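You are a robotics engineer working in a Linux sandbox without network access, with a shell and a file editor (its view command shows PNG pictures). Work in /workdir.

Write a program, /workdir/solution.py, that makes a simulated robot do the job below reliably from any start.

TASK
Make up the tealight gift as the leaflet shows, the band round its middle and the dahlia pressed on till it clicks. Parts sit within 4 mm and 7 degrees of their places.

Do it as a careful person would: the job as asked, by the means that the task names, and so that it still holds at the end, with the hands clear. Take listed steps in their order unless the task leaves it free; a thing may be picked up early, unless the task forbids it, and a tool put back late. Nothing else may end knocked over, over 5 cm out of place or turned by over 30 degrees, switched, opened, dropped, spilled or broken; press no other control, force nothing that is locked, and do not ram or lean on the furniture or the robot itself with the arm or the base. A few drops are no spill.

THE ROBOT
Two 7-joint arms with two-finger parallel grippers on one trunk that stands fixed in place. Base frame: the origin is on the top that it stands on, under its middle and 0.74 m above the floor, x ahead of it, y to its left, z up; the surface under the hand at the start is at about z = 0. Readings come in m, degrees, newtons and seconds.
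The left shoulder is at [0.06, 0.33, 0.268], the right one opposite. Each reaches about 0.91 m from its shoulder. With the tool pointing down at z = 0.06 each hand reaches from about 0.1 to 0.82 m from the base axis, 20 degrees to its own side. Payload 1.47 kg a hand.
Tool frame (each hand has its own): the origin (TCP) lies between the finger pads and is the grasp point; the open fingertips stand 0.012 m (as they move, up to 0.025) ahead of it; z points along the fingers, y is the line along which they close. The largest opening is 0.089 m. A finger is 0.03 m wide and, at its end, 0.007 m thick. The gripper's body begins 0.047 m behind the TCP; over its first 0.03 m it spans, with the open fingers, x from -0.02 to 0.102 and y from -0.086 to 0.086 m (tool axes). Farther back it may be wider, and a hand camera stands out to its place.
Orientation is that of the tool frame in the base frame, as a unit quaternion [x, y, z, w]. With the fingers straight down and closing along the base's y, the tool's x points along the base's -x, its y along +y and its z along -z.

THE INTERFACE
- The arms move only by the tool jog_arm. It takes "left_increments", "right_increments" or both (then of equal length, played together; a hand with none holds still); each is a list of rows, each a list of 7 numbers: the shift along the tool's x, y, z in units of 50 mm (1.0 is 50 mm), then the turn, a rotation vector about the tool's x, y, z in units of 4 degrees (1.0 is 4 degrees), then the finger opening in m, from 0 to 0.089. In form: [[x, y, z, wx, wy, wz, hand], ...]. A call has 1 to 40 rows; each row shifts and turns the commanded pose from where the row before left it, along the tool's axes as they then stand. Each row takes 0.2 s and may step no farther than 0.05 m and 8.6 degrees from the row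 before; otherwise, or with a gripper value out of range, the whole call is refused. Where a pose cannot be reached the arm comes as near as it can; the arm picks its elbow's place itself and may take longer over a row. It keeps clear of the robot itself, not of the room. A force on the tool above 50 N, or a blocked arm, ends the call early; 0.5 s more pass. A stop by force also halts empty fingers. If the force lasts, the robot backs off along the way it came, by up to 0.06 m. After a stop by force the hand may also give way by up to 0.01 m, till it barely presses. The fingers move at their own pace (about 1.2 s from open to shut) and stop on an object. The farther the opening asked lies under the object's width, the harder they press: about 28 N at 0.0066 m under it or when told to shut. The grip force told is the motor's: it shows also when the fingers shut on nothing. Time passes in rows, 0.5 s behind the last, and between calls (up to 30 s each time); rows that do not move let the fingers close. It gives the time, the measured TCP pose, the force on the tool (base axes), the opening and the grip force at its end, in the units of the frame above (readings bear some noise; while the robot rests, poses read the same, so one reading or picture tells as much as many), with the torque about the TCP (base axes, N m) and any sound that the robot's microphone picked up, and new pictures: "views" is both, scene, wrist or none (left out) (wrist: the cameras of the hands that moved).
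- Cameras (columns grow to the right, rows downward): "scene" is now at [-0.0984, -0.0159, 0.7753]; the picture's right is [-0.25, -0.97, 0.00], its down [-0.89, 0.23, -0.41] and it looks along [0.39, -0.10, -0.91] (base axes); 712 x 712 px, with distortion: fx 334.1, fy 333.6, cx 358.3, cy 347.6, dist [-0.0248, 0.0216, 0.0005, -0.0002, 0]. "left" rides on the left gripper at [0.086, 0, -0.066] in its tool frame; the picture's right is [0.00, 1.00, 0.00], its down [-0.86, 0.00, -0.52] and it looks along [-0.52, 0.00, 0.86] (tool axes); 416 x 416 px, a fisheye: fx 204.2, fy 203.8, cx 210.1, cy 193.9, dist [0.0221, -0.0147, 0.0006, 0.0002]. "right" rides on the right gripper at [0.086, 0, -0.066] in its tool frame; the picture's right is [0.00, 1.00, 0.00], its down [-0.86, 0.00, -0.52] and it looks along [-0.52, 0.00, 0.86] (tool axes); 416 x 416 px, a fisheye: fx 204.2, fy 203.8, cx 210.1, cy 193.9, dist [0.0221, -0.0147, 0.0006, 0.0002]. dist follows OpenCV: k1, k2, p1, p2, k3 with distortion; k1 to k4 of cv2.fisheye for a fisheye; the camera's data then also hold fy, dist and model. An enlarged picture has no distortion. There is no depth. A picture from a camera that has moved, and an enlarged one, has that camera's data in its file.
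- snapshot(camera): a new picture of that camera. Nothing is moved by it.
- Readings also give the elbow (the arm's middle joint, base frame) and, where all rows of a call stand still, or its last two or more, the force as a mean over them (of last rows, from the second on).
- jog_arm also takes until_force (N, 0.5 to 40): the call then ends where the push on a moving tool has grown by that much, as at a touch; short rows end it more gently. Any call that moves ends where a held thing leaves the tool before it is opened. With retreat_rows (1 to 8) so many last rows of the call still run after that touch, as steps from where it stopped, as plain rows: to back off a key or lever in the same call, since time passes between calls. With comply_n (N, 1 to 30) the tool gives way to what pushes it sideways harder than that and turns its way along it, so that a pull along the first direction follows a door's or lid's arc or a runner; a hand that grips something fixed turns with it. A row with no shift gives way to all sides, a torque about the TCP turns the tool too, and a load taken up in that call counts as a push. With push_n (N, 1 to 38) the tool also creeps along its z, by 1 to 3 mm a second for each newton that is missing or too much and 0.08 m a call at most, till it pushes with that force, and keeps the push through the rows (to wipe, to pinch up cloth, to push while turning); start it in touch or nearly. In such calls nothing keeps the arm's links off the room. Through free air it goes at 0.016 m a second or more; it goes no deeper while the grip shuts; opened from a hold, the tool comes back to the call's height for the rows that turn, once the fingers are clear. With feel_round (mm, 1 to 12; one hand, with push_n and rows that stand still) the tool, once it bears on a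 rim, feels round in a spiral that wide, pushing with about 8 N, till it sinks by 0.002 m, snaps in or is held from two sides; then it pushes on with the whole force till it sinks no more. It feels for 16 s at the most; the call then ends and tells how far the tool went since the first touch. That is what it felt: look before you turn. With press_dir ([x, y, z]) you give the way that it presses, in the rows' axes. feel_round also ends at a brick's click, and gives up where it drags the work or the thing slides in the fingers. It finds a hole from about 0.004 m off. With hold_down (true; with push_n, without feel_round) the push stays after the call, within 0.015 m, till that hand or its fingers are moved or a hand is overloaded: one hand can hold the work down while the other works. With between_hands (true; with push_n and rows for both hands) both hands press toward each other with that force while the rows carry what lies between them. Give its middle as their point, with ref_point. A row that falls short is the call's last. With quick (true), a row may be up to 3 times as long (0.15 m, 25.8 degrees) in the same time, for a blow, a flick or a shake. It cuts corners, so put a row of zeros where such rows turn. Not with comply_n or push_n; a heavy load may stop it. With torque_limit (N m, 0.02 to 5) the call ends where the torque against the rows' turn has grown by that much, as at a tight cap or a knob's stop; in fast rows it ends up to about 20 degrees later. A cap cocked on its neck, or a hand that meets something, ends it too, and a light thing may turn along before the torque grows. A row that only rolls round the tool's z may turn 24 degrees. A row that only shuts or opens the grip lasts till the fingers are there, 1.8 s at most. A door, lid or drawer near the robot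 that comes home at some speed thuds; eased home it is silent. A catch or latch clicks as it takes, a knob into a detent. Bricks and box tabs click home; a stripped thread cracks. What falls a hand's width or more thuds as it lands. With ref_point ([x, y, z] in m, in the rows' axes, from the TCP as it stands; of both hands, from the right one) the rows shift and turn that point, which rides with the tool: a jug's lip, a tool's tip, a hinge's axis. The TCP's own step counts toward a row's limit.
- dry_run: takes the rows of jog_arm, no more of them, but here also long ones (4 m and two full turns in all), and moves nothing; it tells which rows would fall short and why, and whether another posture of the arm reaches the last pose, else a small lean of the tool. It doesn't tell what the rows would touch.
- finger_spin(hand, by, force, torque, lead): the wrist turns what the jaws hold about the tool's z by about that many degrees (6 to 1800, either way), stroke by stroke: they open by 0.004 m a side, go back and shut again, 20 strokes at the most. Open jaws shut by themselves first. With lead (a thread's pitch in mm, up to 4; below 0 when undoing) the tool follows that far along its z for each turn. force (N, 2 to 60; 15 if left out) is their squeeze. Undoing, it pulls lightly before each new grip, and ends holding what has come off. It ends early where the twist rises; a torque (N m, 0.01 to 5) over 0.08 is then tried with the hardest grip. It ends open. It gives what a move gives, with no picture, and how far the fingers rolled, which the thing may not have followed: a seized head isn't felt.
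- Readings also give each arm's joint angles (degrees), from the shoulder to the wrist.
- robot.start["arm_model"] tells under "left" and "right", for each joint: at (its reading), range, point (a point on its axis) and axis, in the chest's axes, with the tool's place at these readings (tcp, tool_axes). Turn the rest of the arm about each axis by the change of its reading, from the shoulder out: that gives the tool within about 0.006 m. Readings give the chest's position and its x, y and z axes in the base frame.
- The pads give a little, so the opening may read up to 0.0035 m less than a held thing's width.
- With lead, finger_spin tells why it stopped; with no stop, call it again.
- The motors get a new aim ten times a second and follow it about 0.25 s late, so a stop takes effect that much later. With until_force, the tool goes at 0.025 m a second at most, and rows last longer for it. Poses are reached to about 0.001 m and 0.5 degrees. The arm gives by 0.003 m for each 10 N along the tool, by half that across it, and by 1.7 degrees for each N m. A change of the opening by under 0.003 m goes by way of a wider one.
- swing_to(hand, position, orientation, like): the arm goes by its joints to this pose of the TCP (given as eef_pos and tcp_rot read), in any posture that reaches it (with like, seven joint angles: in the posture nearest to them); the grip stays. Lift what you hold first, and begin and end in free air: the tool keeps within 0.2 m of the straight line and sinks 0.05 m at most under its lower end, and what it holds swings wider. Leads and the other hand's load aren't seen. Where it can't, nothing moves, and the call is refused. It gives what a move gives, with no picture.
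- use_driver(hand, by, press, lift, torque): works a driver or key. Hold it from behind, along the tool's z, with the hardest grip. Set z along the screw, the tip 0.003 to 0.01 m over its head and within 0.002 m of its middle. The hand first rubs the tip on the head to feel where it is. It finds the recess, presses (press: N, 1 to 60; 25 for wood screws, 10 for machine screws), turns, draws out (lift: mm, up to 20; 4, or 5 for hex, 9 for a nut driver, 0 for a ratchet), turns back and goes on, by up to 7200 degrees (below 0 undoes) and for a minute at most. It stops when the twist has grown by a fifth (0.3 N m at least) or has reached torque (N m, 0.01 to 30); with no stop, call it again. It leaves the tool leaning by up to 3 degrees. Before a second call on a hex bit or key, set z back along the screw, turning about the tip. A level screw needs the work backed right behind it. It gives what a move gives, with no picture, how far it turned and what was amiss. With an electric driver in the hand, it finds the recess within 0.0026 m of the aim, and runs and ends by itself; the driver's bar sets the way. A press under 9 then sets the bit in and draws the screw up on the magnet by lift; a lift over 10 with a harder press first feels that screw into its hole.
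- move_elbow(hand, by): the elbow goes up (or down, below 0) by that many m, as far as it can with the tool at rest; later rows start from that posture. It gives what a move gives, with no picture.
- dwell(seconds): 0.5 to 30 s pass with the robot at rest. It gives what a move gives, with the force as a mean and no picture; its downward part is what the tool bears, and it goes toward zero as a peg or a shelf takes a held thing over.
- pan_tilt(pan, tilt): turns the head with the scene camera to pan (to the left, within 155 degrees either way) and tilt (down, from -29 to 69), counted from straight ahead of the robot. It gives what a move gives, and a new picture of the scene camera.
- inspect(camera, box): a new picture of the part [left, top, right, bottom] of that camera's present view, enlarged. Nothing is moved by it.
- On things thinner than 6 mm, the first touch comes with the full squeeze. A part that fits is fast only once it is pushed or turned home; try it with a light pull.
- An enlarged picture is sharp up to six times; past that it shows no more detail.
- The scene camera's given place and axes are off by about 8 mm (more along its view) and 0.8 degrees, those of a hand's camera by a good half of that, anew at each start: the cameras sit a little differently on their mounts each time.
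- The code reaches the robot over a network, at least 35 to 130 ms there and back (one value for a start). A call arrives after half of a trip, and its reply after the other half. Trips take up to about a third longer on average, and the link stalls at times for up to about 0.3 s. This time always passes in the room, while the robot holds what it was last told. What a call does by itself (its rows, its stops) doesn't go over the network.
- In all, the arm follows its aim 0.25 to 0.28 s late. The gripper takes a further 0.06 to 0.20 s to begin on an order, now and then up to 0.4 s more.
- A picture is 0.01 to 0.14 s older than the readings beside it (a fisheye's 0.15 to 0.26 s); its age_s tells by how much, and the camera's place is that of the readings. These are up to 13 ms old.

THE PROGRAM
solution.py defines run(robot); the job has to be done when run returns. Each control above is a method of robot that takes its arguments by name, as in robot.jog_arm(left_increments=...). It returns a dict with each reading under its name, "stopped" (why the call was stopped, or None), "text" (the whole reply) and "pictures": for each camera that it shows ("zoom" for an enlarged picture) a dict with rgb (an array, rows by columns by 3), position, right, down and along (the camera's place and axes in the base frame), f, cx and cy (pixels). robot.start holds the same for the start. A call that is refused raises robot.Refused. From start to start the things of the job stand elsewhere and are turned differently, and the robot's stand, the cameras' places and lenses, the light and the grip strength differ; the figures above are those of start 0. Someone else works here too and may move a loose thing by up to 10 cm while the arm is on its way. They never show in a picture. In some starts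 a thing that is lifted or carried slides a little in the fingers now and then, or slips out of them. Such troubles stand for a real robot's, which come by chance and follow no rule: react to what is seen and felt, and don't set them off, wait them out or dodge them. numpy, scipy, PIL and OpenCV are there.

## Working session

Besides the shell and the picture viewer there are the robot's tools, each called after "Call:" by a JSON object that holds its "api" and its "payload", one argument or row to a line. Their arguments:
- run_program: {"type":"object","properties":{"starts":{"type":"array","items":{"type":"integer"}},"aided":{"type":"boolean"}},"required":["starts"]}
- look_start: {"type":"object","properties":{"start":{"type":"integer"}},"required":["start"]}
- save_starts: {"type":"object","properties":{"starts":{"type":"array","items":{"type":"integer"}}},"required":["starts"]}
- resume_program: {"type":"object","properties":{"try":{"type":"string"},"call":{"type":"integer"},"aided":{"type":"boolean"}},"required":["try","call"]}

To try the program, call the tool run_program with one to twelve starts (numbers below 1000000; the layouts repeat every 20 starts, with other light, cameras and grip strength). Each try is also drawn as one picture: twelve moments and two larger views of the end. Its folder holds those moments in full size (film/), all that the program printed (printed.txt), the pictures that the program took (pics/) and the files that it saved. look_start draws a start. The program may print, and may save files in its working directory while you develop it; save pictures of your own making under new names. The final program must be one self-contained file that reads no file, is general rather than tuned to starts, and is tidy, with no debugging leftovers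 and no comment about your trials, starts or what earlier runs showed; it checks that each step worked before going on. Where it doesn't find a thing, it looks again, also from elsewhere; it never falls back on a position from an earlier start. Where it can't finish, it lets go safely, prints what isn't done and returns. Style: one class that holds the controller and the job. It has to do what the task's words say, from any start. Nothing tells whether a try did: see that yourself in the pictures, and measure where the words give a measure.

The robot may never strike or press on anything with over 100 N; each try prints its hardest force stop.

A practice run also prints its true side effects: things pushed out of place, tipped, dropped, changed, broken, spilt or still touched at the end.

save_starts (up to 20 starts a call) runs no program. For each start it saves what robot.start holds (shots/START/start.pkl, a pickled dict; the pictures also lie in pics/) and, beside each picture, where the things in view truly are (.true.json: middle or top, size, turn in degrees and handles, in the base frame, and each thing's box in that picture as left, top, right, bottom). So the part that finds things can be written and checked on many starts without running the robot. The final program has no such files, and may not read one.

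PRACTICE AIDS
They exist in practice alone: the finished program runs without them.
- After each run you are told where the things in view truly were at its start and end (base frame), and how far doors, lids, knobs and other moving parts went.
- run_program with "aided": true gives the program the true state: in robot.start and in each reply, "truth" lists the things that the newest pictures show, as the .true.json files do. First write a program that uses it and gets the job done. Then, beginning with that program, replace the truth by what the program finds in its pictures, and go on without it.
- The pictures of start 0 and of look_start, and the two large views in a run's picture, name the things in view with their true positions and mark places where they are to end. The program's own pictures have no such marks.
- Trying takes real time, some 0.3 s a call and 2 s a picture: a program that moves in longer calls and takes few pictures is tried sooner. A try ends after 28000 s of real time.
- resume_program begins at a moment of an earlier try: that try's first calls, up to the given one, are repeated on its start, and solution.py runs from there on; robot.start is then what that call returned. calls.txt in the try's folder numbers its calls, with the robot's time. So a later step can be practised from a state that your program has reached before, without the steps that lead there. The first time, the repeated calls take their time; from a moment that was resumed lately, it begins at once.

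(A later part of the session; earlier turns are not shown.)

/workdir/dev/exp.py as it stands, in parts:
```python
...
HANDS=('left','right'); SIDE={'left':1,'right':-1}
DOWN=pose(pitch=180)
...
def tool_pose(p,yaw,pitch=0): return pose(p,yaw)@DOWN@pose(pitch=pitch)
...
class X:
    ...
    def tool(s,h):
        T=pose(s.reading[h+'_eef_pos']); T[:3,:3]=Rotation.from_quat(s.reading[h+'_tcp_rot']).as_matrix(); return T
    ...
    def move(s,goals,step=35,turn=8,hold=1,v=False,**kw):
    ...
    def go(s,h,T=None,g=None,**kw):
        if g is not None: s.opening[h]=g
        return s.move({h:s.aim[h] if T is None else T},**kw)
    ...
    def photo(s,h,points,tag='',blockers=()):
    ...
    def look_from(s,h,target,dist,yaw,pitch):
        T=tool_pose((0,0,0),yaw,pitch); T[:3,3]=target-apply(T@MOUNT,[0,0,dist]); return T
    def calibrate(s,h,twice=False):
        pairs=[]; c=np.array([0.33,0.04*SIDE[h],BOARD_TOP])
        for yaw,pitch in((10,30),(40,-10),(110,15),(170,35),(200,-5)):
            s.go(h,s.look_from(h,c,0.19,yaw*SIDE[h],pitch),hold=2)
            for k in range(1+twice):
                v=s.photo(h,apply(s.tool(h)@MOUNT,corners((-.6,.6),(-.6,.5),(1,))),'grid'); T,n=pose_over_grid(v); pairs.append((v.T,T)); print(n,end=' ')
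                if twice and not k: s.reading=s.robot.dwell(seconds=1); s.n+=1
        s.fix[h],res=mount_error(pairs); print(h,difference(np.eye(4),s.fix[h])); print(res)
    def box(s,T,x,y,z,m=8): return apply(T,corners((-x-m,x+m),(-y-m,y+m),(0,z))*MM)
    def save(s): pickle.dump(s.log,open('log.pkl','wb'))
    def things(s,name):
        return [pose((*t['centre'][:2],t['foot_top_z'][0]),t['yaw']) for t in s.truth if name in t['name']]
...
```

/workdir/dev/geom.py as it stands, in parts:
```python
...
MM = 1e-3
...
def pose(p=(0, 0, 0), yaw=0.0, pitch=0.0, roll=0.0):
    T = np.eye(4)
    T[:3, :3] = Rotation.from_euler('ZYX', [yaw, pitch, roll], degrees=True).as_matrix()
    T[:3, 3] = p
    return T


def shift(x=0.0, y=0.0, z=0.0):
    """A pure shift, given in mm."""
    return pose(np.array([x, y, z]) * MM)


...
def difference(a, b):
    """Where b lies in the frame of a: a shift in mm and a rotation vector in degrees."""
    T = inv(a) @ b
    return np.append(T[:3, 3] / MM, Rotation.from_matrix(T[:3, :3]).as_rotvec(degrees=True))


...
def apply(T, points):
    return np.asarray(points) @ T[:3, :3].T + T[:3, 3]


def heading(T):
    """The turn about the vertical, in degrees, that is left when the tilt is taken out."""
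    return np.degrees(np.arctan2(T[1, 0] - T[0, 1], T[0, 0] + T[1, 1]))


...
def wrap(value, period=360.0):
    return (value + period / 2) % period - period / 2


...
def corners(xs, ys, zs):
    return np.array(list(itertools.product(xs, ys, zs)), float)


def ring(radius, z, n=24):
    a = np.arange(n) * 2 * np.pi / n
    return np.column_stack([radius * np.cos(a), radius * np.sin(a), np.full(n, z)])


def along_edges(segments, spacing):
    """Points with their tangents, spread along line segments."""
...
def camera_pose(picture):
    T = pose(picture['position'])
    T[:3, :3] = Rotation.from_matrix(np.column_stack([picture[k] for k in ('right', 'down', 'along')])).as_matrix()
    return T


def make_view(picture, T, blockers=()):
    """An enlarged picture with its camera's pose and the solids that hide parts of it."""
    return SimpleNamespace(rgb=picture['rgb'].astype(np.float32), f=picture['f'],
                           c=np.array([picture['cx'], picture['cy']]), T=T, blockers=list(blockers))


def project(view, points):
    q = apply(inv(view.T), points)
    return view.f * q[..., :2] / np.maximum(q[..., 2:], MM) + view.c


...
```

```bash
cd /workdir; cat > dev/t_lay.py <<'E'
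import json,numpy as np,cv2,sys
sys.path.insert(0,'dev')
from geom import *
from scipy.spatial.distance import cdist
ims=[]
for n in range(20):
    T={}
    import glob
    for f in sorted(glob.glob(f'shots/{n}/pics/*.true.json')):
        for t in json.load(open(f))['things']: T[(t['name'],tuple(t['centre']))]=t
    T=list(T.values()); im=np.full((230,470,3),255,np.uint8)
    px=lambda p:np.rint(np.column_stack([235-np.asarray(p)[:,1]*400,230-np.asarray(p)[:,0]*400+10])).astype(np.int32)
    O=[];out=[]
    for t in sorted(T,key=lambda t:'board' not in t['name']):
        P=pose(t['centre'],t['yaw']); sx,sy=np.array(t['size'][:2])/2
        if 'leaf' in t['name']: o=apply(P,[[-sx,-sy,0],[sx,-sy,0],[sx,sy,0],[-sx,sy,0]]); cv2.polylines(im,[px(o)],True,(0,0,0)); continue
        o=apply(P,ring(sx,0)) if 'light' in t['name'] or 'dahlia' in t['name'] else apply(P,along_edges(list(zip(q:=np.array([[-sx,-sy,0],[sx,-sy,0],[sx,sy,0],[-sx,sy,0]]),np.roll(q,-1,0))),0.003)[:,:3])
        col={'board':(70,70,70),'peach':(255,150,80),'ivory':(240,240,200),'tray':(200,180,130),'lid':(200,100,200),'band':(255,0,90),'dahlia':(100,200,255)}
        k=[k for k in col if k in t['name']][0]; cv2.fillPoly(im,[px(o)],col[k])
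        if k!='board':
            O.append(o[:,:2]); d=[np.hypot(t['centre'][0]-.06,t['centre'][1]-s*.33) for s in(1,-1)]
            if not any(.28<x<.66 for x in d): out.append((k,t['centre'][:2],np.round(d,2).tolist(),t['yaw']))
    gaps=sorted(round(cdist(a,b).min()*1e3) for i,a in enumerate(O) for b in O[:i])
    for s in(1,-1,0): cv2.circle(im,tuple(px([[.06*abs(s),.33*s]])[0].tolist()),25,(0,0,255))
    cv2.putText(im,str(n),(5,20),0,.7,(0,0,0),2)
    print(n,len(O),gaps[:3],out); ims.append(im)
from PIL import Image
Image.fromarray(np.vstack([np.hstack(ims[i:i+4]) for i in range(0,20,4)])).save('pics/lay.png')
E
python dev/t_lay.py
```

```text
0 8 [44, 56, 79] [('dahlia', [0.282, -0.378], [0.74, 0.23], 177.0)]
1 8 [27, 29, 38] []
2 8 [38, 45, 58] []
3 8 [27, 34, 36] [('dahlia', [0.27, -0.331], [0.69, 0.21], -127.0)]
4 8 [23, 48, 56] []
5 8 [39, 73, 77] [('ivory', [0.309, 0.35], [0.25, 0.72], 14.0)]
6 8 [34, 48, 50] []
7 8 [23, 62, 66] []
8 8 [33, 53, 55] [('ivory', [0.206, 0.338], [0.15, 0.68], 6.0)]
9 8 [35, 44, 44] []
10 8 [29, 86, 97] [('dahlia', [0.228, -0.331], [0.68, 0.17], 125.0)]
11 8 [27, 28, 74] [('ivory', [0.319, 0.3], [0.26, 0.68], 133.0)]
12 8 [27, 44, 44] []
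13 8 [38, 46, 80] []
14 8 [43, 53, 77] [('dahlia', [0.311, -0.352], [0.73, 0.25], 120.0)]
15 8 [62, 69, 72] [('ivory', [0.288, 0.354], [0.23, 0.72], -126.0)]
16 8 [14, 31, 47] [('band', [0.264, -0.347], [0.71, 0.2], 91.0)]
17 8 [66, 68, 72] []
18 8 [32, 47, 52] [('band', [0.272, -0.297], [0.66, 0.21], -153.0)]
19 8 [29, 30, 44] []
```

View /workdir/pics/lay.png

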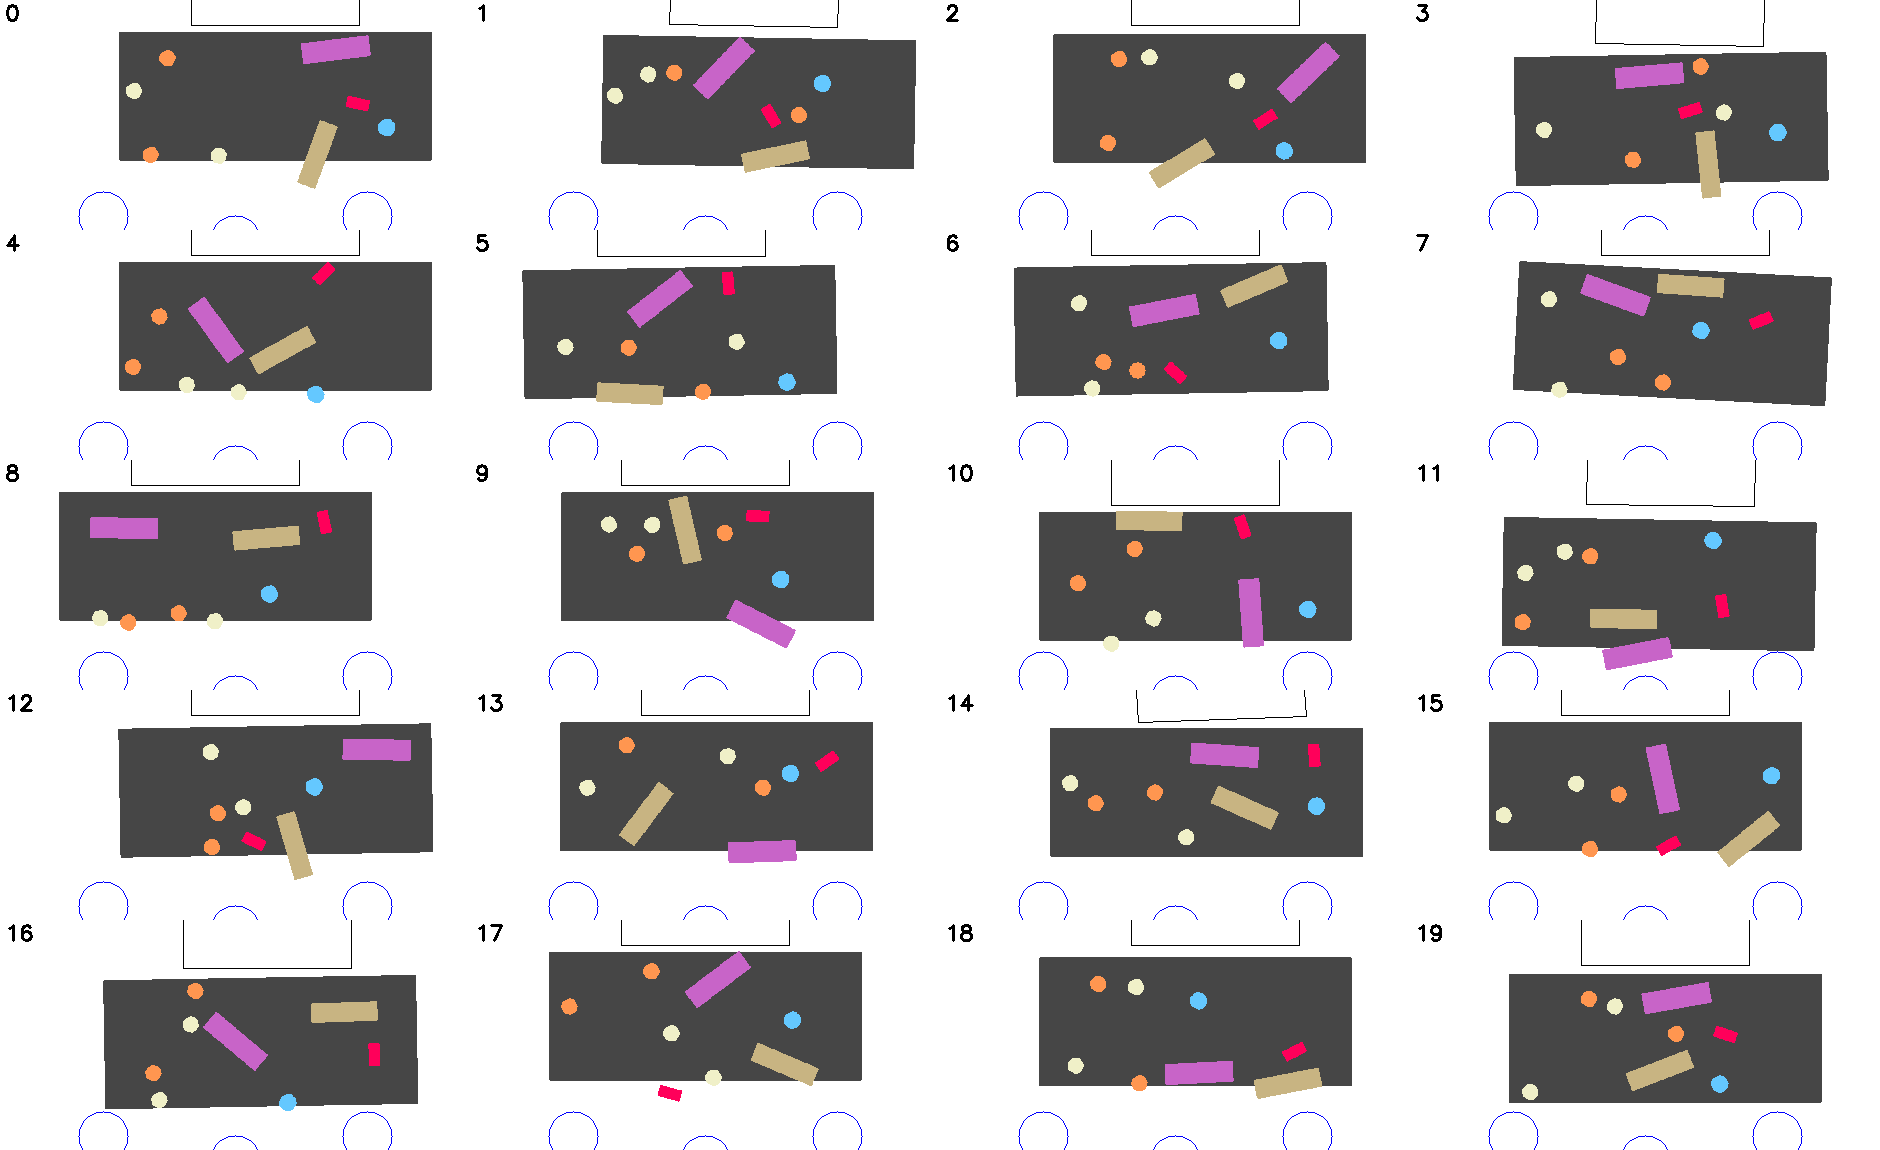

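```bash
cd /workdir; cat > dev/run6.py <<'E'
SHOULDER={h:np.array([0.06,0.33*SIDE[h],0.268]) for h in HANDS}
def stretch(h,T):
    f=apply(T,[0,0,-0.247])-SHOULDER[h]; a=f@T[:3,2]
    D=np.hypot(a,np.linalg.norm(f-a*T[:3,2])-0.076)
    return min(D-0.141,0.649-D)/MM
def wrist(h,T):
    d=T[:3,3]-SHOULDER[h]
    return wrap(180+SIDE[h]*(heading(T@DOWN)-np.degrees(np.arctan2(d[1],d[0]))))
def cost(h,T):
    c=apply(T,[0.11,0,-0.05])
    return max(0,80-stretch(h,T))+max(0,abs(wrist(h,T))-120)*3+max(0,c[0]-0.5)*3e3+max(0,0.17-np.hypot(*c[:2]))*3e3
def rest(x,*hands):
    P={h:tool_pose((0.33,0.38*SIDE[h],0.45),100*SIDE[h]) for h in hands}
    x.move({h:shift(z=max(0,150-x.aim[h][2,3]*1e3))@x.aim[h] for h in hands},hold=0,step=45)
    x.move(P,step=45,hold=0)
    for h in hands:
        print('rest',h,x.reading[h+'_joint angles'])
        if abs(x.reading[h+'_joint angles'][2])>25:
            x.reading=x.robot.swing_to(hand=h,position=list(P[h][:3,3]),orientation=list(Rotation.from_matrix(P[h][:3,:3]).as_quat()),like=[-10,-30,0,110,0,90,-90]); x.aim[h]=x.tool(h); print('  ->',x.reading[h+'_joint angles'])
def run(robot):
    x=X(robot); L,R=HANDS; things={}
    def note(r):
        for t in r['truth']: things.setdefault((t['name'],round(t['centre'][0],2),round(t['centre'][1],2)),t)
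    try:
        rest(x,L,R)
        r=robot.pan_tilt(pan=0,tilt=62); note(r); cam=r['pictures']['scene']; x.log.append(dict(tag='full',**cam,truth=r['truth']))
        v=make_view(cam,camera_pose(cam))
        for y in(0.38,0,-0.38):
            uv=project(v,corners((0.06,0.58),(y-.22,y+.22),(0,))); c=(uv.min(0)+uv.max(0))/2; half=np.ptp(uv,axis=0).max()/2
            r=robot.inspect(camera='scene',box=[int(a) for a in(*(c-half),*(c+half))]); x.log.append(dict(tag='scene',**r['pictures']['zoom']))
        parts=[t for t in things.values() if 'board' not in t['name'] and 'leaflet' not in t['name']]
        plan={L:[],R:[]}
        for t in parts:
            rnd='light' in t['name'] or 'dahlia' in t['name']
            C=[(h,tool_pose((*t['centre'][:2],0.1),t['yaw']+a,p),p) for h in HANDS for a in range(0,360,15 if rnd else 180) for p in(0,10,-10,20,-20)]
            h,T,p=min(C,key=lambda c:cost(c[0],c[1])+abs(c[2])*3+abs(wrist(c[0],c[1]))*.05)
            T=T.copy(); T[:3,3]=np.array([*t['centre'][:2],0.03])-0.07*T[:3,2]
            A=min([shift(z=30)@T@shift(a,b) for a,b in((-90,0),(-60,70),(-60,-70),(0,90),(0,-90))],key=lambda A:cost(h,A))
            plan[h].append((t,A,T))
        for h in HANDS:
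            x.calibrate(h)
            if h==L:
                x.go(h,tool_pose((0.3,0.0,0.25),180,-40),hold=2); x.photo(h,corners((0,0.1),(-.15,.15),(0,0.45)),'pole')
            for t,A,T in sorted(plan[h],key=lambda p:wrist(h,p[2])):
                print(t['name'],t['centre'],'stretch',round(stretch(h,T)),'wrist',round(wrist(h,T)))
                P=pose((*t['centre'][:2],0.004),t['yaw'])
                for G in(A,T):
                    x.go(h,G,hold=2,g=70,v=G is T); x.photo(h,x.box(P,t['size'][0]*500,t['size'][1]*500,30,15),'part'); x.log[-1]['thing']=t
            rest(x,h)
        x.log.append(dict(tag='end',fix=x.fix,things=list(things.values()),after=robot.snapshot(camera='scene')['truth']))
    finally: x.save()
E
cat dev/geom.py dev/exp.py dev/run6.py > solution.py
```

```text
(no output)
```

Call:
{"api": "run_program", "payload": {
  "starts": [24,31,37],
  "aided": true
}}

```text
start 24: the program ran to its end; ended at 104 s after 68 calls; force stops 0; side effects: none; picture: runs/014_start24/film.png
truly, at the start (base frame, m): slim card tray middle [0.301, -0.118, 0.018], turned -61.0 degrees; peach tealight middle [0.259, 0.256, 0.017], turned 45.0 degrees; ivory tealight middle [0.196, -0.008, 0.015], turned 38.0 degrees; ivory tealight middle [0.214, 0.122, 0.017], turned 17.0 degrees; peach tealight middle [0.385, 0.19, 0.017], turned 145.0 degrees; slim flowered lid middle [0.351, 0.049, 0.016], turned 36.0 degrees; ribbon band middle [0.492, -0.221, 0.023], turned 45.0 degrees; paper dahlia middle [0.19, -0.201, 0.011], turned 122.0 degrees; black project board middle [0.361, -0.1, 0.004], turned -90.0 degrees; leaflet middle [0.634, -0.1, 0.133], turned -90.0 degrees
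truly, at the end (base frame, m): slim card tray middle [0.301, -0.118, 0.018], turned -61.0 degrees; peach tealight middle [0.259, 0.256, 0.017], turned 45.0 degrees; ivory tealight middle [0.196, -0.008, 0.015], turned 38.0 degrees; ivory tealight middle [0.214, 0.122, 0.017], turned 17.0 degrees; peach tealight middle [0.385, 0.19, 0.017], turned 145.0 degrees; slim flowered lid middle [0.351, 0.049, 0.016], turned 36.0 degrees; ribbon band middle [0.492, -0.221, 0.023], turned 45.0 degrees; paper dahlia middle [0.19, -0.201, 0.011], turned 122.0 degrees
rest left [9.8, -34.3, -11.8, 109.6, -6.4, 103.8, -81.5]
rest right [37.5, -39.8, -25.4, 108.8, -16.6, 107.5, -67.6]
  -> [-8.2, -33.2, -1.3, 109.8, -0.7, 103.5, -89.5]
1088 1030 1189 1468 917 left [-5.25 -1.47  1.05  0.18  0.25 -0.48]
[[-0.14  0.09 -0.09 -0.14  0.02 -0.09]
 [ 0.11 -0.11  0.17  0.05 -0.   -0.04]
 [-0.05  0.01 -0.04 -0.07 -0.09  0.07]
 [ 0.01  0.09 -0.    0.05  0.04  0.02]
 [ 0.06 -0.08  0.02  0.09  0.03  0.03]]
ribbon band [0.492, -0.221, 0.023] stretch 20 wrist -83
17 l 38.4 [ 491.6 -219.5  100.4] e [-0.78  1.34 -0.4   0.04 -0.11 -0.13] F [-0.1, 0.9, -1.0] g 0.0702 0.1 j [ 44  58  18  52 -16  72 -77]
slim card tray [0.301, -0.118, 0.018] stretch 209 wrist 1
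21 l 43.5 [ 300.9 -118.4  100.1] e [ 0.3   0.28 -0.1  -0.02 -0.26 -0.07] F [0.0, 0.3, -0.1] g 0.0702 0.0 j [ 46  18  16 118  -7  46   6]
paper dahlia [0.19, -0.201, 0.011] stretch 172 wrist 3
25 l 47.5 [ 191.4 -200.3  100. ] e [-0.26 -1.54  0.    0.    0.    0.07] F [-0.1, -0.5, 0.2] g 0.0702 0.1 j [ 58  24  20 108 -11  49  10]
rest left [38.0, -40.1, -25.6, 108.8, -16.7, 107.7, -67.5]
  -> [-8.5, -33.2, -1.1, 109.8, -0.6, 103.4, -89.6]
1071 973 1097 1220 881 right [-4.19  1.54 -0.53 -0.2   0.3  -0.18]
[[-0.17 -0.01 -0.04 -0.3   0.09  0.13]
 [ 0.08 -0.09  0.1   0.04  0.02 -0.02]
 [ 0.04  0.04  0.06  0.03 -0.02 -0.03]
 [ 0.19 -0.09  0.03  0.03  0.01 -0.02]
 [-0.15  0.16  0.05  0.13 -0.11 -0.05]]
ivory tealight [0.214, 0.122, 0.017] stretch 240 wrist -6
41 r 80.5 [214.2 122.6 100. ] e [ 0.63  0.06  0.    0.16 -0.02  0.07] F [1.3, 0.0, 0.3] g 0.0699 0.1 j [ 62  12  10 125  -3  43  -4]
peach tealight [0.259, 0.256, 0.017] stretch 100 wrist -4
45 r 83.9 [259.8 256.4 100.3] e [ 0.59  0.67 -0.3   0.18  0.14 -0.05] F [-0.5, 0.4, -0.4] g 0.0699 0.0 j [64 37  9 88 -6 56  0]
ivory tealight [0.196, -0.008, 0.015] stretch 144 wrist -1
49 r 88.9 [196.4  -7.7 100.4] e [ 0.43  0.26 -0.4  -0.22  0.13  0.17] F [0.5, -0.2, -0.1] g 0.0699 0.0 j [ 57 -11  10 152   3  39  -3]
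peach tealight [0.385, 0.19, 0.017] stretch 106 wrist 3
53 r 93.1 [384.5 189.2 100. ] e [-0.94  0.05  0.   -0.1  -0.05 -0.18] F [0.7, 0.0, -0.5] g 0.0699 0.0 j [53 35  6 90 -5 55  6]
slim flowered lid [0.351, 0.049, 0.016] stretch 239 wrist 16
57 r 97.8 [350.1  49.2 101.1] e [-0.61 -0.69 -1.1  -0.    0.   -0.  ] F [0.1, -0.3, -0.3] g 0.0699 0.0 j [ 48  12   5 125  -1  43  18]
rest right [43.7, -42.1, -27.6, 108.9, -19.1, 108.6, -63.6]
  -> [-8.4, -33.2, -1.2, 109.8, -0.6, 103.4, -89.5]

start 31: the program ran to its end; ended at 99 s after 66 calls; force stops 0; side effects: none; picture: runs/014_start31/film.png
truly, at the start (base frame, m): slim card tray middle [0.204, 0.055, 0.018], turned 89.0 degrees; peach tealight middle [0.361, 0.138, 0.017], turned -81.0 degrees; ivory tealight middle [0.372, 0.202, 0.017], turned -116.0 degrees; ivory tealight middle [0.319, 0.3, 0.017], turned 133.0 degrees; peach tealight middle [0.196, 0.307, 0.017], turned 101.0 degrees; slim flowered lid middle [0.117, 0.02, 0.014], turned 101.0 degrees; ribbon band middle [0.236, -0.192, 0.023], turned 99.0 degrees; paper dahlia middle [0.4, -0.169, 0.016], turned -42.0 degrees; leaflet middle [0.584, -0.063, 0.133], turned -91.0 degrees; black project board middle [0.291, -0.034, 0.004], turned -91.0 degrees
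truly, at the end (base frame, m): slim card tray middle [0.204, 0.055, 0.018], turned 89.0 degrees; peach tealight middle [0.361, 0.138, 0.017], turned -81.0 degrees; ivory tealight middle [0.372, 0.202, 0.017], turned -116.0 degrees; ivory tealight middle [0.319, 0.3, 0.017], turned 133.0 degrees; peach tealight middle [0.196, 0.307, 0.017], turned 101.0 degrees; slim flowered lid middle [0.117, 0.02, 0.014], turned 101.0 degrees; ribbon band middle [0.236, -0.192, 0.023], turned 99.0 degrees; paper dahlia middle [0.4, -0.169, 0.016], turned -42.0 degrees
115 wrist -1
25 l 43.2 [ 400.  -167.7   95.8] e [-1.09 -0.71  4.2  -0.01 -0.26 -0.03] F [0.1, 0.8, -0.8] g 0.0699 0.1 j [ 24  41  40  92 -30  59  16]
slim flowered lid [0.117, 0.02, 0.014] stretch 111 wrist 1
27 l 46.1 [205.5  36.2 134.2] e [ 0.98  0.03 -4.2  -0.03  0.32 -0.03] F [0.5, -0.1, 0.0] g 0.0699 0.1 j [ 14 -30  49 152  29  52 -38]
29 l 47.9 [118.8  16.2  96.7] e [ 4.07 -1.04  3.3   0.1  -0.23 -0.2 ] F [-0.1, -0.5, -1.1] g 0.0699 0.1 j [ 22 -29  60 155  36  46 -26]
ivory tealight [0.319, 0.3, 0.017] stretch 60 wrist 5
33 l 52.7 [319.1 301.8 100.7] e [ 0.04 -1.8  -0.7   0.11 -0.    0.29] F [0.1, -0.7, -0.4] g 0.0699 0.1 j [-20 -34  31 167  24  46 -13]
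36 l 56.4 [327.3 385.  451.9] e [-5.39  1.79 -1.9   0.05  0.41  0.02] F [-0.5, -0.6, 0.1] g 0.0699 0.1 j [ -6 -33  -3 109  -1 104 -89]
rest left [-6.4, -33.4, -3.2, 109.4, -1.4, 103.9, -89.4]
1838 1262 1723 1713 1436 right [-5.27 -2.02 -9.3  -0.27  0.34 -0.07]
[[-0.26 -0.1   0.01 -0.32  0.01  0.1 ]
 [ 0.24 -0.04 -0.02 -0.07 -0.06  0.06]
 [ 0.02  0.22  0.11  0.01  0.18 -0.09]
 [ 0.06 -0.21 -0.16  0.1  -0.04 -0.02]
 [-0.08  0.15  0.31  0.25 -0.06 -0.04]]
slim card tray [0.204, 0.055, 0.018] stretch 203 wrist -20
49 r 83.1 [205.5  57.1  99.5] e [ 2.13  1.46  0.5  -0.08 -0.08 -0.19] F [0.2, -0.3, -0.9] g 0.0699 0.1 j [ 59   1  10 139   0  40 -19]
peach tealight [0.361, 0.138, 0.017] stretch 162 wrist 3
53 r 86.9 [359.8 139.7  99.5] e [ 0.67 -1.97  0.5   0.05 -0.1  -0.  ] F [0.3, 0.2, 0.7] g 0.0699 0.1 j [ 57  25   0 106   0  49   3]
peach tealight [0.196, 0.307, 0.017] stretch 68 wrist 7
55 r 89.0 [170.1 220.7 128.5] e [-0.03  3.61  1.5  -0.07  0.09  0.22] F [-0.5, -0.1, 0.1] g 0.0699 0.1 j [ 70  23  10 103  -5  54  11] right hand out of reach, approached as far as the arm can: row 7 (row 7: the arm would meet the other arm; short by 0.004 m and 0.0 degrees)
57 r 90.2 [183.2 256.9 113.9] e [-51.54   4.21 -13.9    0.07  -0.09   0.22] F [-0.6, -0.1, 0.1] g 0.0699 0.1 j [71 32  9 93 -6 56 11] right hand out of reach, approached as far as the arm can: row 2 (row 2: the arm would meet the robot's body; short by 0.021 m and 0.0 degrees)
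59 r 91.1 [183.4 257.2 120.2] e [ 0.4   0.12 29.8   0.03  0.16 -0.  ] F [-0.3, 1.3, -1.0] g 0.0699 0.0 j [71 31  9 93 -6 56 11] right hand out of reach, approached as far as the arm can: row 1 (row 1: the arm would meet the other arm; short by 0.032 m and 0.0 degrees)
rest right [49.6, -44.2, -29.8, 108.3, -21.8, 110.3, -60.7]
  -> [-8.3, -33.3, -1.3, 109.9, -0.7, 103.3, -89.8]

start 37: the program ran to its end; ended at 104 s after 67 calls; force stops 0; side effects: none; picture: runs/014_start37/film.png
truly, at the start (base frame, m): slim card tray middle [0.24, -0.198, 0.018], turned -113.0 degrees; peach tealight middle [0.385, 0.34, 0.017], turned 167.0 degrees; ivory tealight middle [0.207, -0.02, 0.017], turned -22.0 degrees; ivory tealight middle [0.318, 0.085, 0.017], turned 113.0 degrees; peach tealight middle [0.473, 0.135, 0.017], turned -52.0 degrees; slim flowered lid middle [0.452, -0.031, 0.016], turned 127.0 degrees; ribbon band middle [0.168, 0.089, 0.013], turned 165.0 degrees; paper dahlia middle [0.351, -0.217, 0.016], turned 16.0 degrees; leaflet middle [0.634, 0.0, 0.133], turned -90.0 degrees; black project board middle [0.361, 0.0, 0.004], turned -90.0 degrees
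truly, at the end (base frame, m): slim card tray middle [0.24, -0.198, 0.018], turned -113.0 degrees; peach tealight middle [0.385, 0.34, 0.017], turned 167.0 degrees; ivory tealight middle [0.207, -0.02, 0.017], turned -22.0 degrees; ivory tealight middle [0.318, 0.085, 0.017], turned 113.0 degrees; peach tealight middle [0.473, 0.135, 0.017], turned -52.0 degrees; slim flowered lid middle [0.452, -0.031, 0.016], turned 127.0 degrees; ribbon band middle [0.168, 0.089, 0.013], turned 165.0 degrees; paper dahlia middle [0.351, -0.217, 0.016], turned 16.0 degrees
05  0.15  0.06 -0.02]
 [-0.23 -0.13  0.07  0.1  -0.02  0.09]
 [ 0.14  0.13 -0.09 -0.14  0.12  0.02]
 [-0.01  0.02  0.01  0.08  0.09  0.14]]
slim card tray [0.24, -0.198, 0.018] stretch 161 wrist -42
17 l 36.5 [ 240.7 -197.8  101.2] e [-0.46 -0.57 -1.2  -0.13 -0.22 -0.16] F [0.0, 0.2, 0.2] g 0.0701 0.0 j [ 56  26  17 105 -10  50 -35]
ivory tealight [0.207, -0.02, 0.017] stretch 173 wrist 0
21 l 40.9 [205.6 -20.4 101. ] e [-0.18  1.44 -1.   -0.13  0.22  0.16] F [0.0, 0.1, -0.5] g 0.0701 0.0 j [ 51  -5  16 146   2  39  -2]
peach tealight [0.385, 0.34, 0.017] stretch 120 wrist 0
25 l 45.4 [384.5 340.   99.8] e [-0.5  -0.02  0.2   0.12 -0.11  0.05] F [0.3, -0.3, -0.5] g 0.0701 0.0 j [ 10 -16 -13 156  -6  39   4]
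paper dahlia [0.351, -0.217, 0.016] stretch 100 wrist 3
29 l 51.0 [ 352.4 -218.5   99. ] e [ 2.01 -0.43  1.   -0.01 -0.26 -0.02] F [1.1, 1.1, 0.5] g 0.0701 0.0 j [ 51  38  14  86 -10  57   9]
rest left [27.0, -37.6, -20.6, 109.7, -12.9, 105.5, -73.1]
1492 1243 1453 1519 1213 right [ 0.    1.56 -9.02  0.27  0.48 -0.18]
[[-0.24  0.09 -0.07 -0.04 -0.33  0.13]
 [ 0.21 -0.25  0.11  0.09 -0.11  0.01]
 [-0.04  0.06  0.06 -0.12  0.06 -0.08]
 [ 0.28  0.06  0.07 -0.11  0.15 -0.05]
 [-0.17 -0.02  0.13  0.19  0.14  0.01]]
slim flowered lid [0.452, -0.031, 0.016] stretch 225 wrist -90
45 r 83.6 [451.  -29.   98.2] e [ 2.2   0.4   1.8   0.1  -0.05  0.13] F [-0.5, -0.7, 0.2] g 0.0699 0.1 j [ 34  15   3 122  -1  44 -88]
peach tealight [0.473, 0.135, 0.017] stretch 97 wrist -35
49 r 87.6 [473.2 136.4  98.7] e [ 1.41  0.03  1.3  -0.01 -0.16 -0.03] F [0.7, 0.3, 0.1] g 0.0699 0.0 j [ 49  37   0  86   0  57 -35]
ivory tealight [0.318, 0.085, 0.017] stretch 229 wrist 5
53 r 91.7 [318.1  84.7  99.9] e [-0.18  0.26  0.1   0.21  0.1   0.28] F [-0.3, -0.6, 0.9] g 0.0699 0.1 j [ 56  14   2 123   0  44   6]
ribbon band [0.168, 0.089, 0.013] stretch 224 wrist 91
57 r 96.2 [167.6  90.3  99.2] e [-0.72 -1.15  0.8   0.1  -0.13  0.06] F [0.2, 0.4, 0.1] g 0.0699 0.0 j [ 68   5   7 135  -1  40  91]
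60 r 101.8 [ 319.  -353.2  434.4] e [ 24.48 -15.49  15.6    0.31   0.71   4.95] F [0.3, -0.2, -0.3] g 0.0699 0.0 j [ 71 -56 -32 112 -29 116 -37] the right forearm leant on something, up to 61 N hardest press of base, trunk or arm so far: 61 N stops so far: 1 stopped in row 13 (right hand): the arm was blocked (forearm on something outside); the commanded pose is now the measured one
rest right [71.2, -55.5, -32.2, 111.9, -28.6, 115.6, -36.9]
  -> [-8.3, -33.1, -1.3, 109.7, -0.6, 103.4, -89.6]
```

```bash
cd /workdir; cat > dev/t_show.py <<'E'
import pickle,sys
sys.path.insert(0,'dev')
from geom import *
from PIL import Image
rows=[]
for f in sys.argv[1:]:
    L=pickle.load(open(f+'/log.pkl','rb'))
    ims=[l['rgb'] for l in L if l['tag']=='scene']+[[l['rgb'] for l in L if l['tag']=='pole'][0]]
    rows.append(np.hstack([cv2.resize(i,(480,480),interpolation=cv2.INTER_AREA) for i in ims]))
Image.fromarray(np.vstack(rows)).save('pics/m.png')
E
python dev/t_show.py runs/014_start24 runs/014_start31 runs/014_start37
```

```text
(no output)
```

View /workdir/pics/m.png

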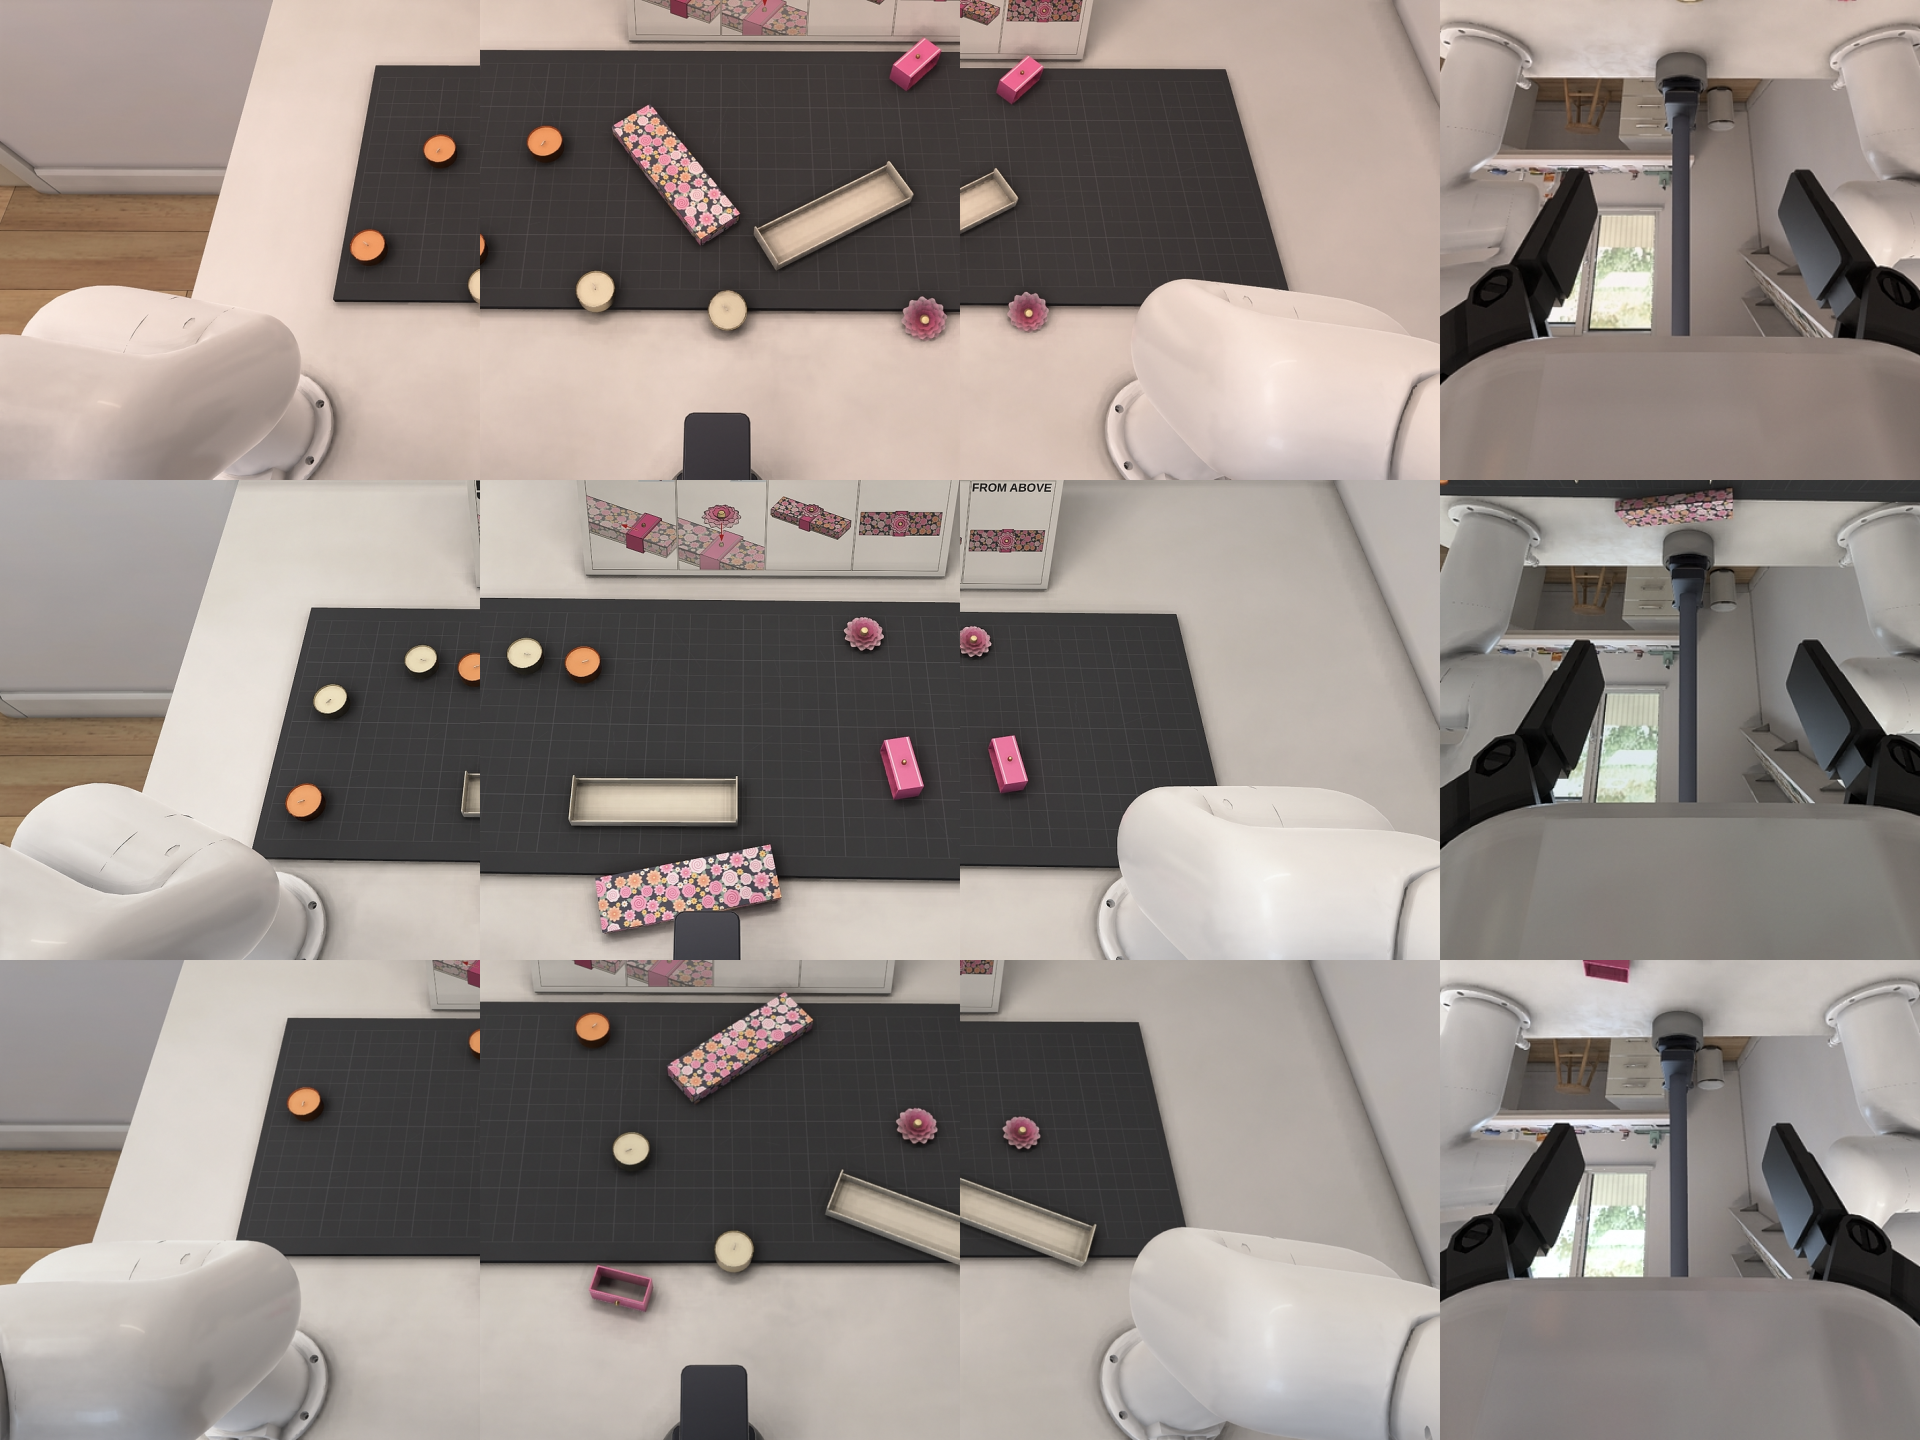

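```bash
cd /workdir; python - <<'E'
s=open('dev/run6.py').read()
a=s.index('def rest('); b=s.index('def run(')
s=s[:a]+'''def posture(h,T):
    f=apply(T,[0,0,-0.247])-SHOULDER[h]; r=np.hypot(*f[:2])-0.076; D=np.clip(np.hypot(r,f[2]),0.141,0.648); a,b=0.2977,0.3512
    j2=np.degrees(np.arctan2(r,f[2])-np.arccos((a*a+D*D-b*b)/(2*a*D)))-10.2; j4=202.9-np.degrees(np.arccos((a*a+b*b-D*D)/(2*a*b)))
    return [float(v) for v in(-SIDE[h]*np.degrees(np.arctan2(f[1],f[0])),j2,0,j4,0,180-j2-j4,wrist(h,T))]
def swing(x,h,T):
    if x.aim[h][2,3]<0.15: x.go(h,shift(z=160-x.aim[h][2,3]*1e3)@x.aim[h],hold=0,step=45)
    t=x.reading['t']
    try: x.reading=x.robot.swing_to(hand=h,position=list(T[:3,3]),orientation=list(Rotation.from_matrix(T[:3,:3]).as_quat()),like=posture(h,T))
    except x.robot.Refused as e: print('REFUSED',e); return False
    x.aim[h]=x.tool(h); print('swing',h[0],round(x.reading['t']-t,1),difference(T,x.tool(h)),np.round(posture(h,T)),np.round(x.reading[h+'_joint angles']),x.reading['stopped'],*[l for l in x.reading['text'].split('\\n') if not l.startswith(('left_','right_','t:','chest','head')) and 'joints allow' not in l]); return True
def rest(x,*hands):
    for h in hands: swing(x,h,tool_pose((0.33,0.38*SIDE[h],0.45),100*SIDE[h]))
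'''+s[b:]
s=s.replace("A=min([shift(z=30)","A=min([shift(z=60)")
s=s.replace("+max(0,0.17-np.hypot(*c[:2]))*3e3","+max(0,0.15-np.hypot(*c[:2]))*3e3+max(0,0.17-np.hypot(c[0]-.06,abs(c[1])-.33))*3e3")
s=s.replace("""                x.go(h,tool_pose((0.3,0.0,0.25),180,-40),hold=2); x.photo(h,corners((0,0.1),(-.15,.15),(0,0.45)),'pole')""",
"""                b=[t for t in things.values() if 'board' in t['name']][0]['centre']; c=np.array([b[0],b[1]+0.33,0.008])
                swing(x,h,x.look_from(h,c,0.36,200,20)); x.photo(h,c+corners((-.19,.19),(-.19,.12),(0,)),'board')""")
s=s.replace("""                    x.go(h,G,hold=2,g=70,v=G is T); x.photo""","""                    if G is A:
                        if not swing(x,h,G): break
                    else: x.go(h,G,hold=2,g=70)
                    x.photo""")
s=s.replace("            x.calibrate(h)\n","            swing(x,h,x.look_from(h,np.array([0.33,0.04*SIDE[h],0.06]),0.19,10*SIDE[h],30)); x.calibrate(h)\n")
open('dev/run6.py','w').write(s)
E
cat dev/geom.py dev/exp.py dev/run6.py > solution.py
```

```text
(no output)
```

Call:
{"api": "run_program", "payload": {
  "starts": [28,29],
  "aided": true
}}

```text
start 28: the program crashed; ended at 27 s after 17 calls; force stops 0; side effects: none; picture: runs/015_start28/film.png
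truly, at the start (base frame, m): slim card tray middle [0.406, -0.077, 0.018], turned 95.0 degrees; peach tealight middle [0.218, 0.142, 0.017], turned 82.0 degrees; ivory tealight middle [0.206, 0.338, 0.017], turned 6.0 degrees; ivory tealight middle [0.198, 0.051, 0.016], turned 94.0 degrees; peach tealight middle [0.195, 0.268, 0.015], turned -156.0 degrees; slim flowered lid middle [0.431, 0.279, 0.016], turned 89.0 degrees; ribbon band middle [0.446, -0.222, 0.023], turned 102.0 degrees; paper dahlia middle [0.266, -0.085, 0.016], turned -110.0 degrees; black project board middle [0.361, 0.05, 0.004], turned -90.0 degrees; leaflet middle [0.634, 0.05, 0.133], turned -90.0 degrees
truly, at the end (base frame, m): slim card tray middle [0.406, -0.077, 0.018], turned 95.0 degrees; peach tealight middle [0.218, 0.142, 0.017], turned 82.0 degrees; ivory tealight middle [0.206, 0.338, 0.017], turned 6.0 degrees; ivory tealight middle [0.198, 0.051, 0.016], turned 94.0 degrees; peach tealight middle [0.195, 0.268, 0.015], turned -156.0 degrees; slim flowered lid middle [0.431, 0.279, 0.016], turned 89.0 degrees; ribbon band middle [0.446, -0.222, 0.023], turned 102.0 degrees; paper dahlia middle [0.266, -0.085, 0.016], turned -110.0 degrees; black project board middle [0.361, 0.05, 0.004], turned -90.0 degrees; leaflet middle [0.634, 0.05, 0.133], turned -90.0 degrees
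swing l 2.6 [ 0.21 -0.06  0.3  -0.16 -0.01  0.02] [-10. -33.   0. 110.   0. 103. -90.] [-10. -33.   0. 110.   0. 104. -90.] None
swing r 1.9 [-0.54  0.4   0.3   0.09  0.07  0.14] [-10. -33.   0. 110.   0. 103. -90.] [-10. -33.  -0. 110.   0. 104. -90.] None
swing l 5.0 [ 0.32  0.53 -0.4   0.19 -0.07 -0.05] [  31.   14.    0.  119.    0.   47. -127.] [  11.   13.   22.  116.   16.   75. -143.] None
1525 1418 1558 1650 1250 left [ 2.79  0.37  0.08 -0.31  0.2   0.24]
[[ 0.07  0.08 -0.01 -0.04  0.01 -0.09]
 [-0.09 -0.05  0.24  0.2  -0.07 -0.05]
 [ 0.05 -0.07 -0.16 -0.1   0.02  0.06]
 [ 0.    0.   -0.03 -0.04  0.03  0.  ]
 [-0.03  0.04 -0.05  0.02  0.01  0.07]]
Traceback (most recent call last):
  File "solution.py", line 444, in run
    b=[t for t in things.values() if 'board' in t['name']][0]['centre']; c=np.array([b[0],b[1]+0.33,0.008])
      ~~~~~~~~~~~~~~~~~~~~~~~~~~~~~~~~~~~~~~~~~~~~~~~~~~~~^^^
IndexError: list index out of range

start 29: the program crashed; ended at 24 s after 17 calls; force stops 0; side effects: none; picture: runs/015_start29/film.png
truly, at the start (base frame, m): slim card tray middle [0.426, 0.052, 0.018], turned 13.0 degrees; peach tealight middle [0.367, 0.171, 0.017], turned -58.0 degrees; ivory tealight middle [0.439, 0.133, 0.017], turned 56.0 degrees; ivory tealight middle [0.44, 0.241, 0.017], turned 25.0 degrees; peach tealight middle [0.419, -0.047, 0.017], turned -28.0 degrees; slim flowered lid middle [0.191, -0.139, 0.016], turned -117.0 degrees; ribbon band middle [0.461, -0.131, 0.023], turned 178.0 degrees; paper dahlia middle [0.303, -0.188, 0.016], turned 102.0 degrees; black project board middle [0.359, -0.031, 0.004], turned -90.0 degrees; leaflet middle [0.634, 0.0, 0.133], turned -90.0 degrees
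truly, at the end (base frame, m): slim card tray middle [0.426, 0.052, 0.018], turned 13.0 degrees; peach tealight middle [0.367, 0.171, 0.017], turned -58.0 degrees; ivory tealight middle [0.439, 0.133, 0.017], turned 56.0 degrees; ivory tealight middle [0.44, 0.241, 0.017], turned 25.0 degrees; peach tealight middle [0.419, -0.047, 0.017], turned -28.0 degrees; slim flowered lid middle [0.191, -0.139, 0.016], turned -117.0 degrees; ribbon band middle [0.461, -0.131, 0.023], turned 178.0 degrees; paper dahlia middle [0.303, -0.188, 0.016], turned 102.0 degrees; black project board middle [0.359, -0.031, 0.004], turned -90.0 degrees; leaflet middle [0.634, 0.0, 0.133], turned -90.0 degrees
swing l 1.9 [-0.63  0.09  0.2   0.16  0.01  0.1 ] [-10. -33.   0. 110.   0. 103. -90.] [-10. -33.  -0. 110.  -0. 103. -90.] None
swing r 2.5 [ 0.45  0.23 -0.2   0.15 -0.18 -0.02] [-10. -33.   0. 110.   0. 103. -90.] [-10. -33.   0. 110.  -0. 104. -90.] None
swing l 3.9 [ 0.34 -0.34  0.07  0.12  0.04  0.17] [  31.   14.    0.  119.    0.   47. -127.] [  10.   14.   23.  115.   16.   75. -143.] None
1493 1227 1441 1432 1132 left [ 0.36 -1.85  8.28 -0.02 -0.11 -0.05]
[[-0.02  0.04  0.34 -0.06 -0.25 -0.16]
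 [ 0.12  0.    0.07  0.3  -0.08 -0.06]
 [-0.08 -0.   -0.08  0.05  0.09  0.15]
 [ 0.15  0.05  0.13 -0.04  0.17 -0.07]
 [-0.16 -0.09 -0.22 -0.19  0.04  0.15]]
Traceback (most recent call last):
  File "solution.py", line 444, in run
    b=[t for t in things.values() if 'board' in t['name']][0]['centre']; c=np.array([b[0],b[1]+0.33,0.008])
      ~~~~~~~~~~~~~~~~~~~~~~~~~~~~~~~~~~~~~~~~~~~~~~~~~~~~^^^
IndexError: list index out of range
```

```bash
cd /workdir; python - <<'E'
s=open('dev/run6.py').read()
s=s.replace("b=[t for t in things.values() if 'board' in t['name']][0]['centre']; c=","b=([t['centre'] for t in things.values() if 'board' in t['name']]+[(.35,-.03)])[0]; c=")
s=s.replace("        rest(x,L,R)\n","        note(robot.start); rest(x,L,R)\n")
s=s.replace("180-j2-j4,","180-j2-j4-np.degrees(np.arcsin(T[:2,2]@f[:2]/np.hypot(*f[:2]))),")
s=s.replace("x.aim[h]=x.tool(h); print('swing'","x.aim[h]=x.tool(h); abs(x.reading[h+'_joint angles'][2])<25 and not x.reading['stopped'] or print('swing'")
s=s.replace("print(t['name'],t['centre'],'stretch',round(stretch(h,T)),'wrist',round(wrist(h,T)))","pass")
open('dev/run6.py','w').write(s)
s=open('dev/exp.py').read()
s=s.replace("print(h,difference(np.eye(4),s.fix[h])); print(res)","print(h,difference(np.eye(4),s.fix[h]),abs(res).max().round(2))")
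open('dev/exp.py','w').write(s)
E
cat dev/geom.py dev/exp.py dev/run6.py > solution.py
```

```text
(no output)
```

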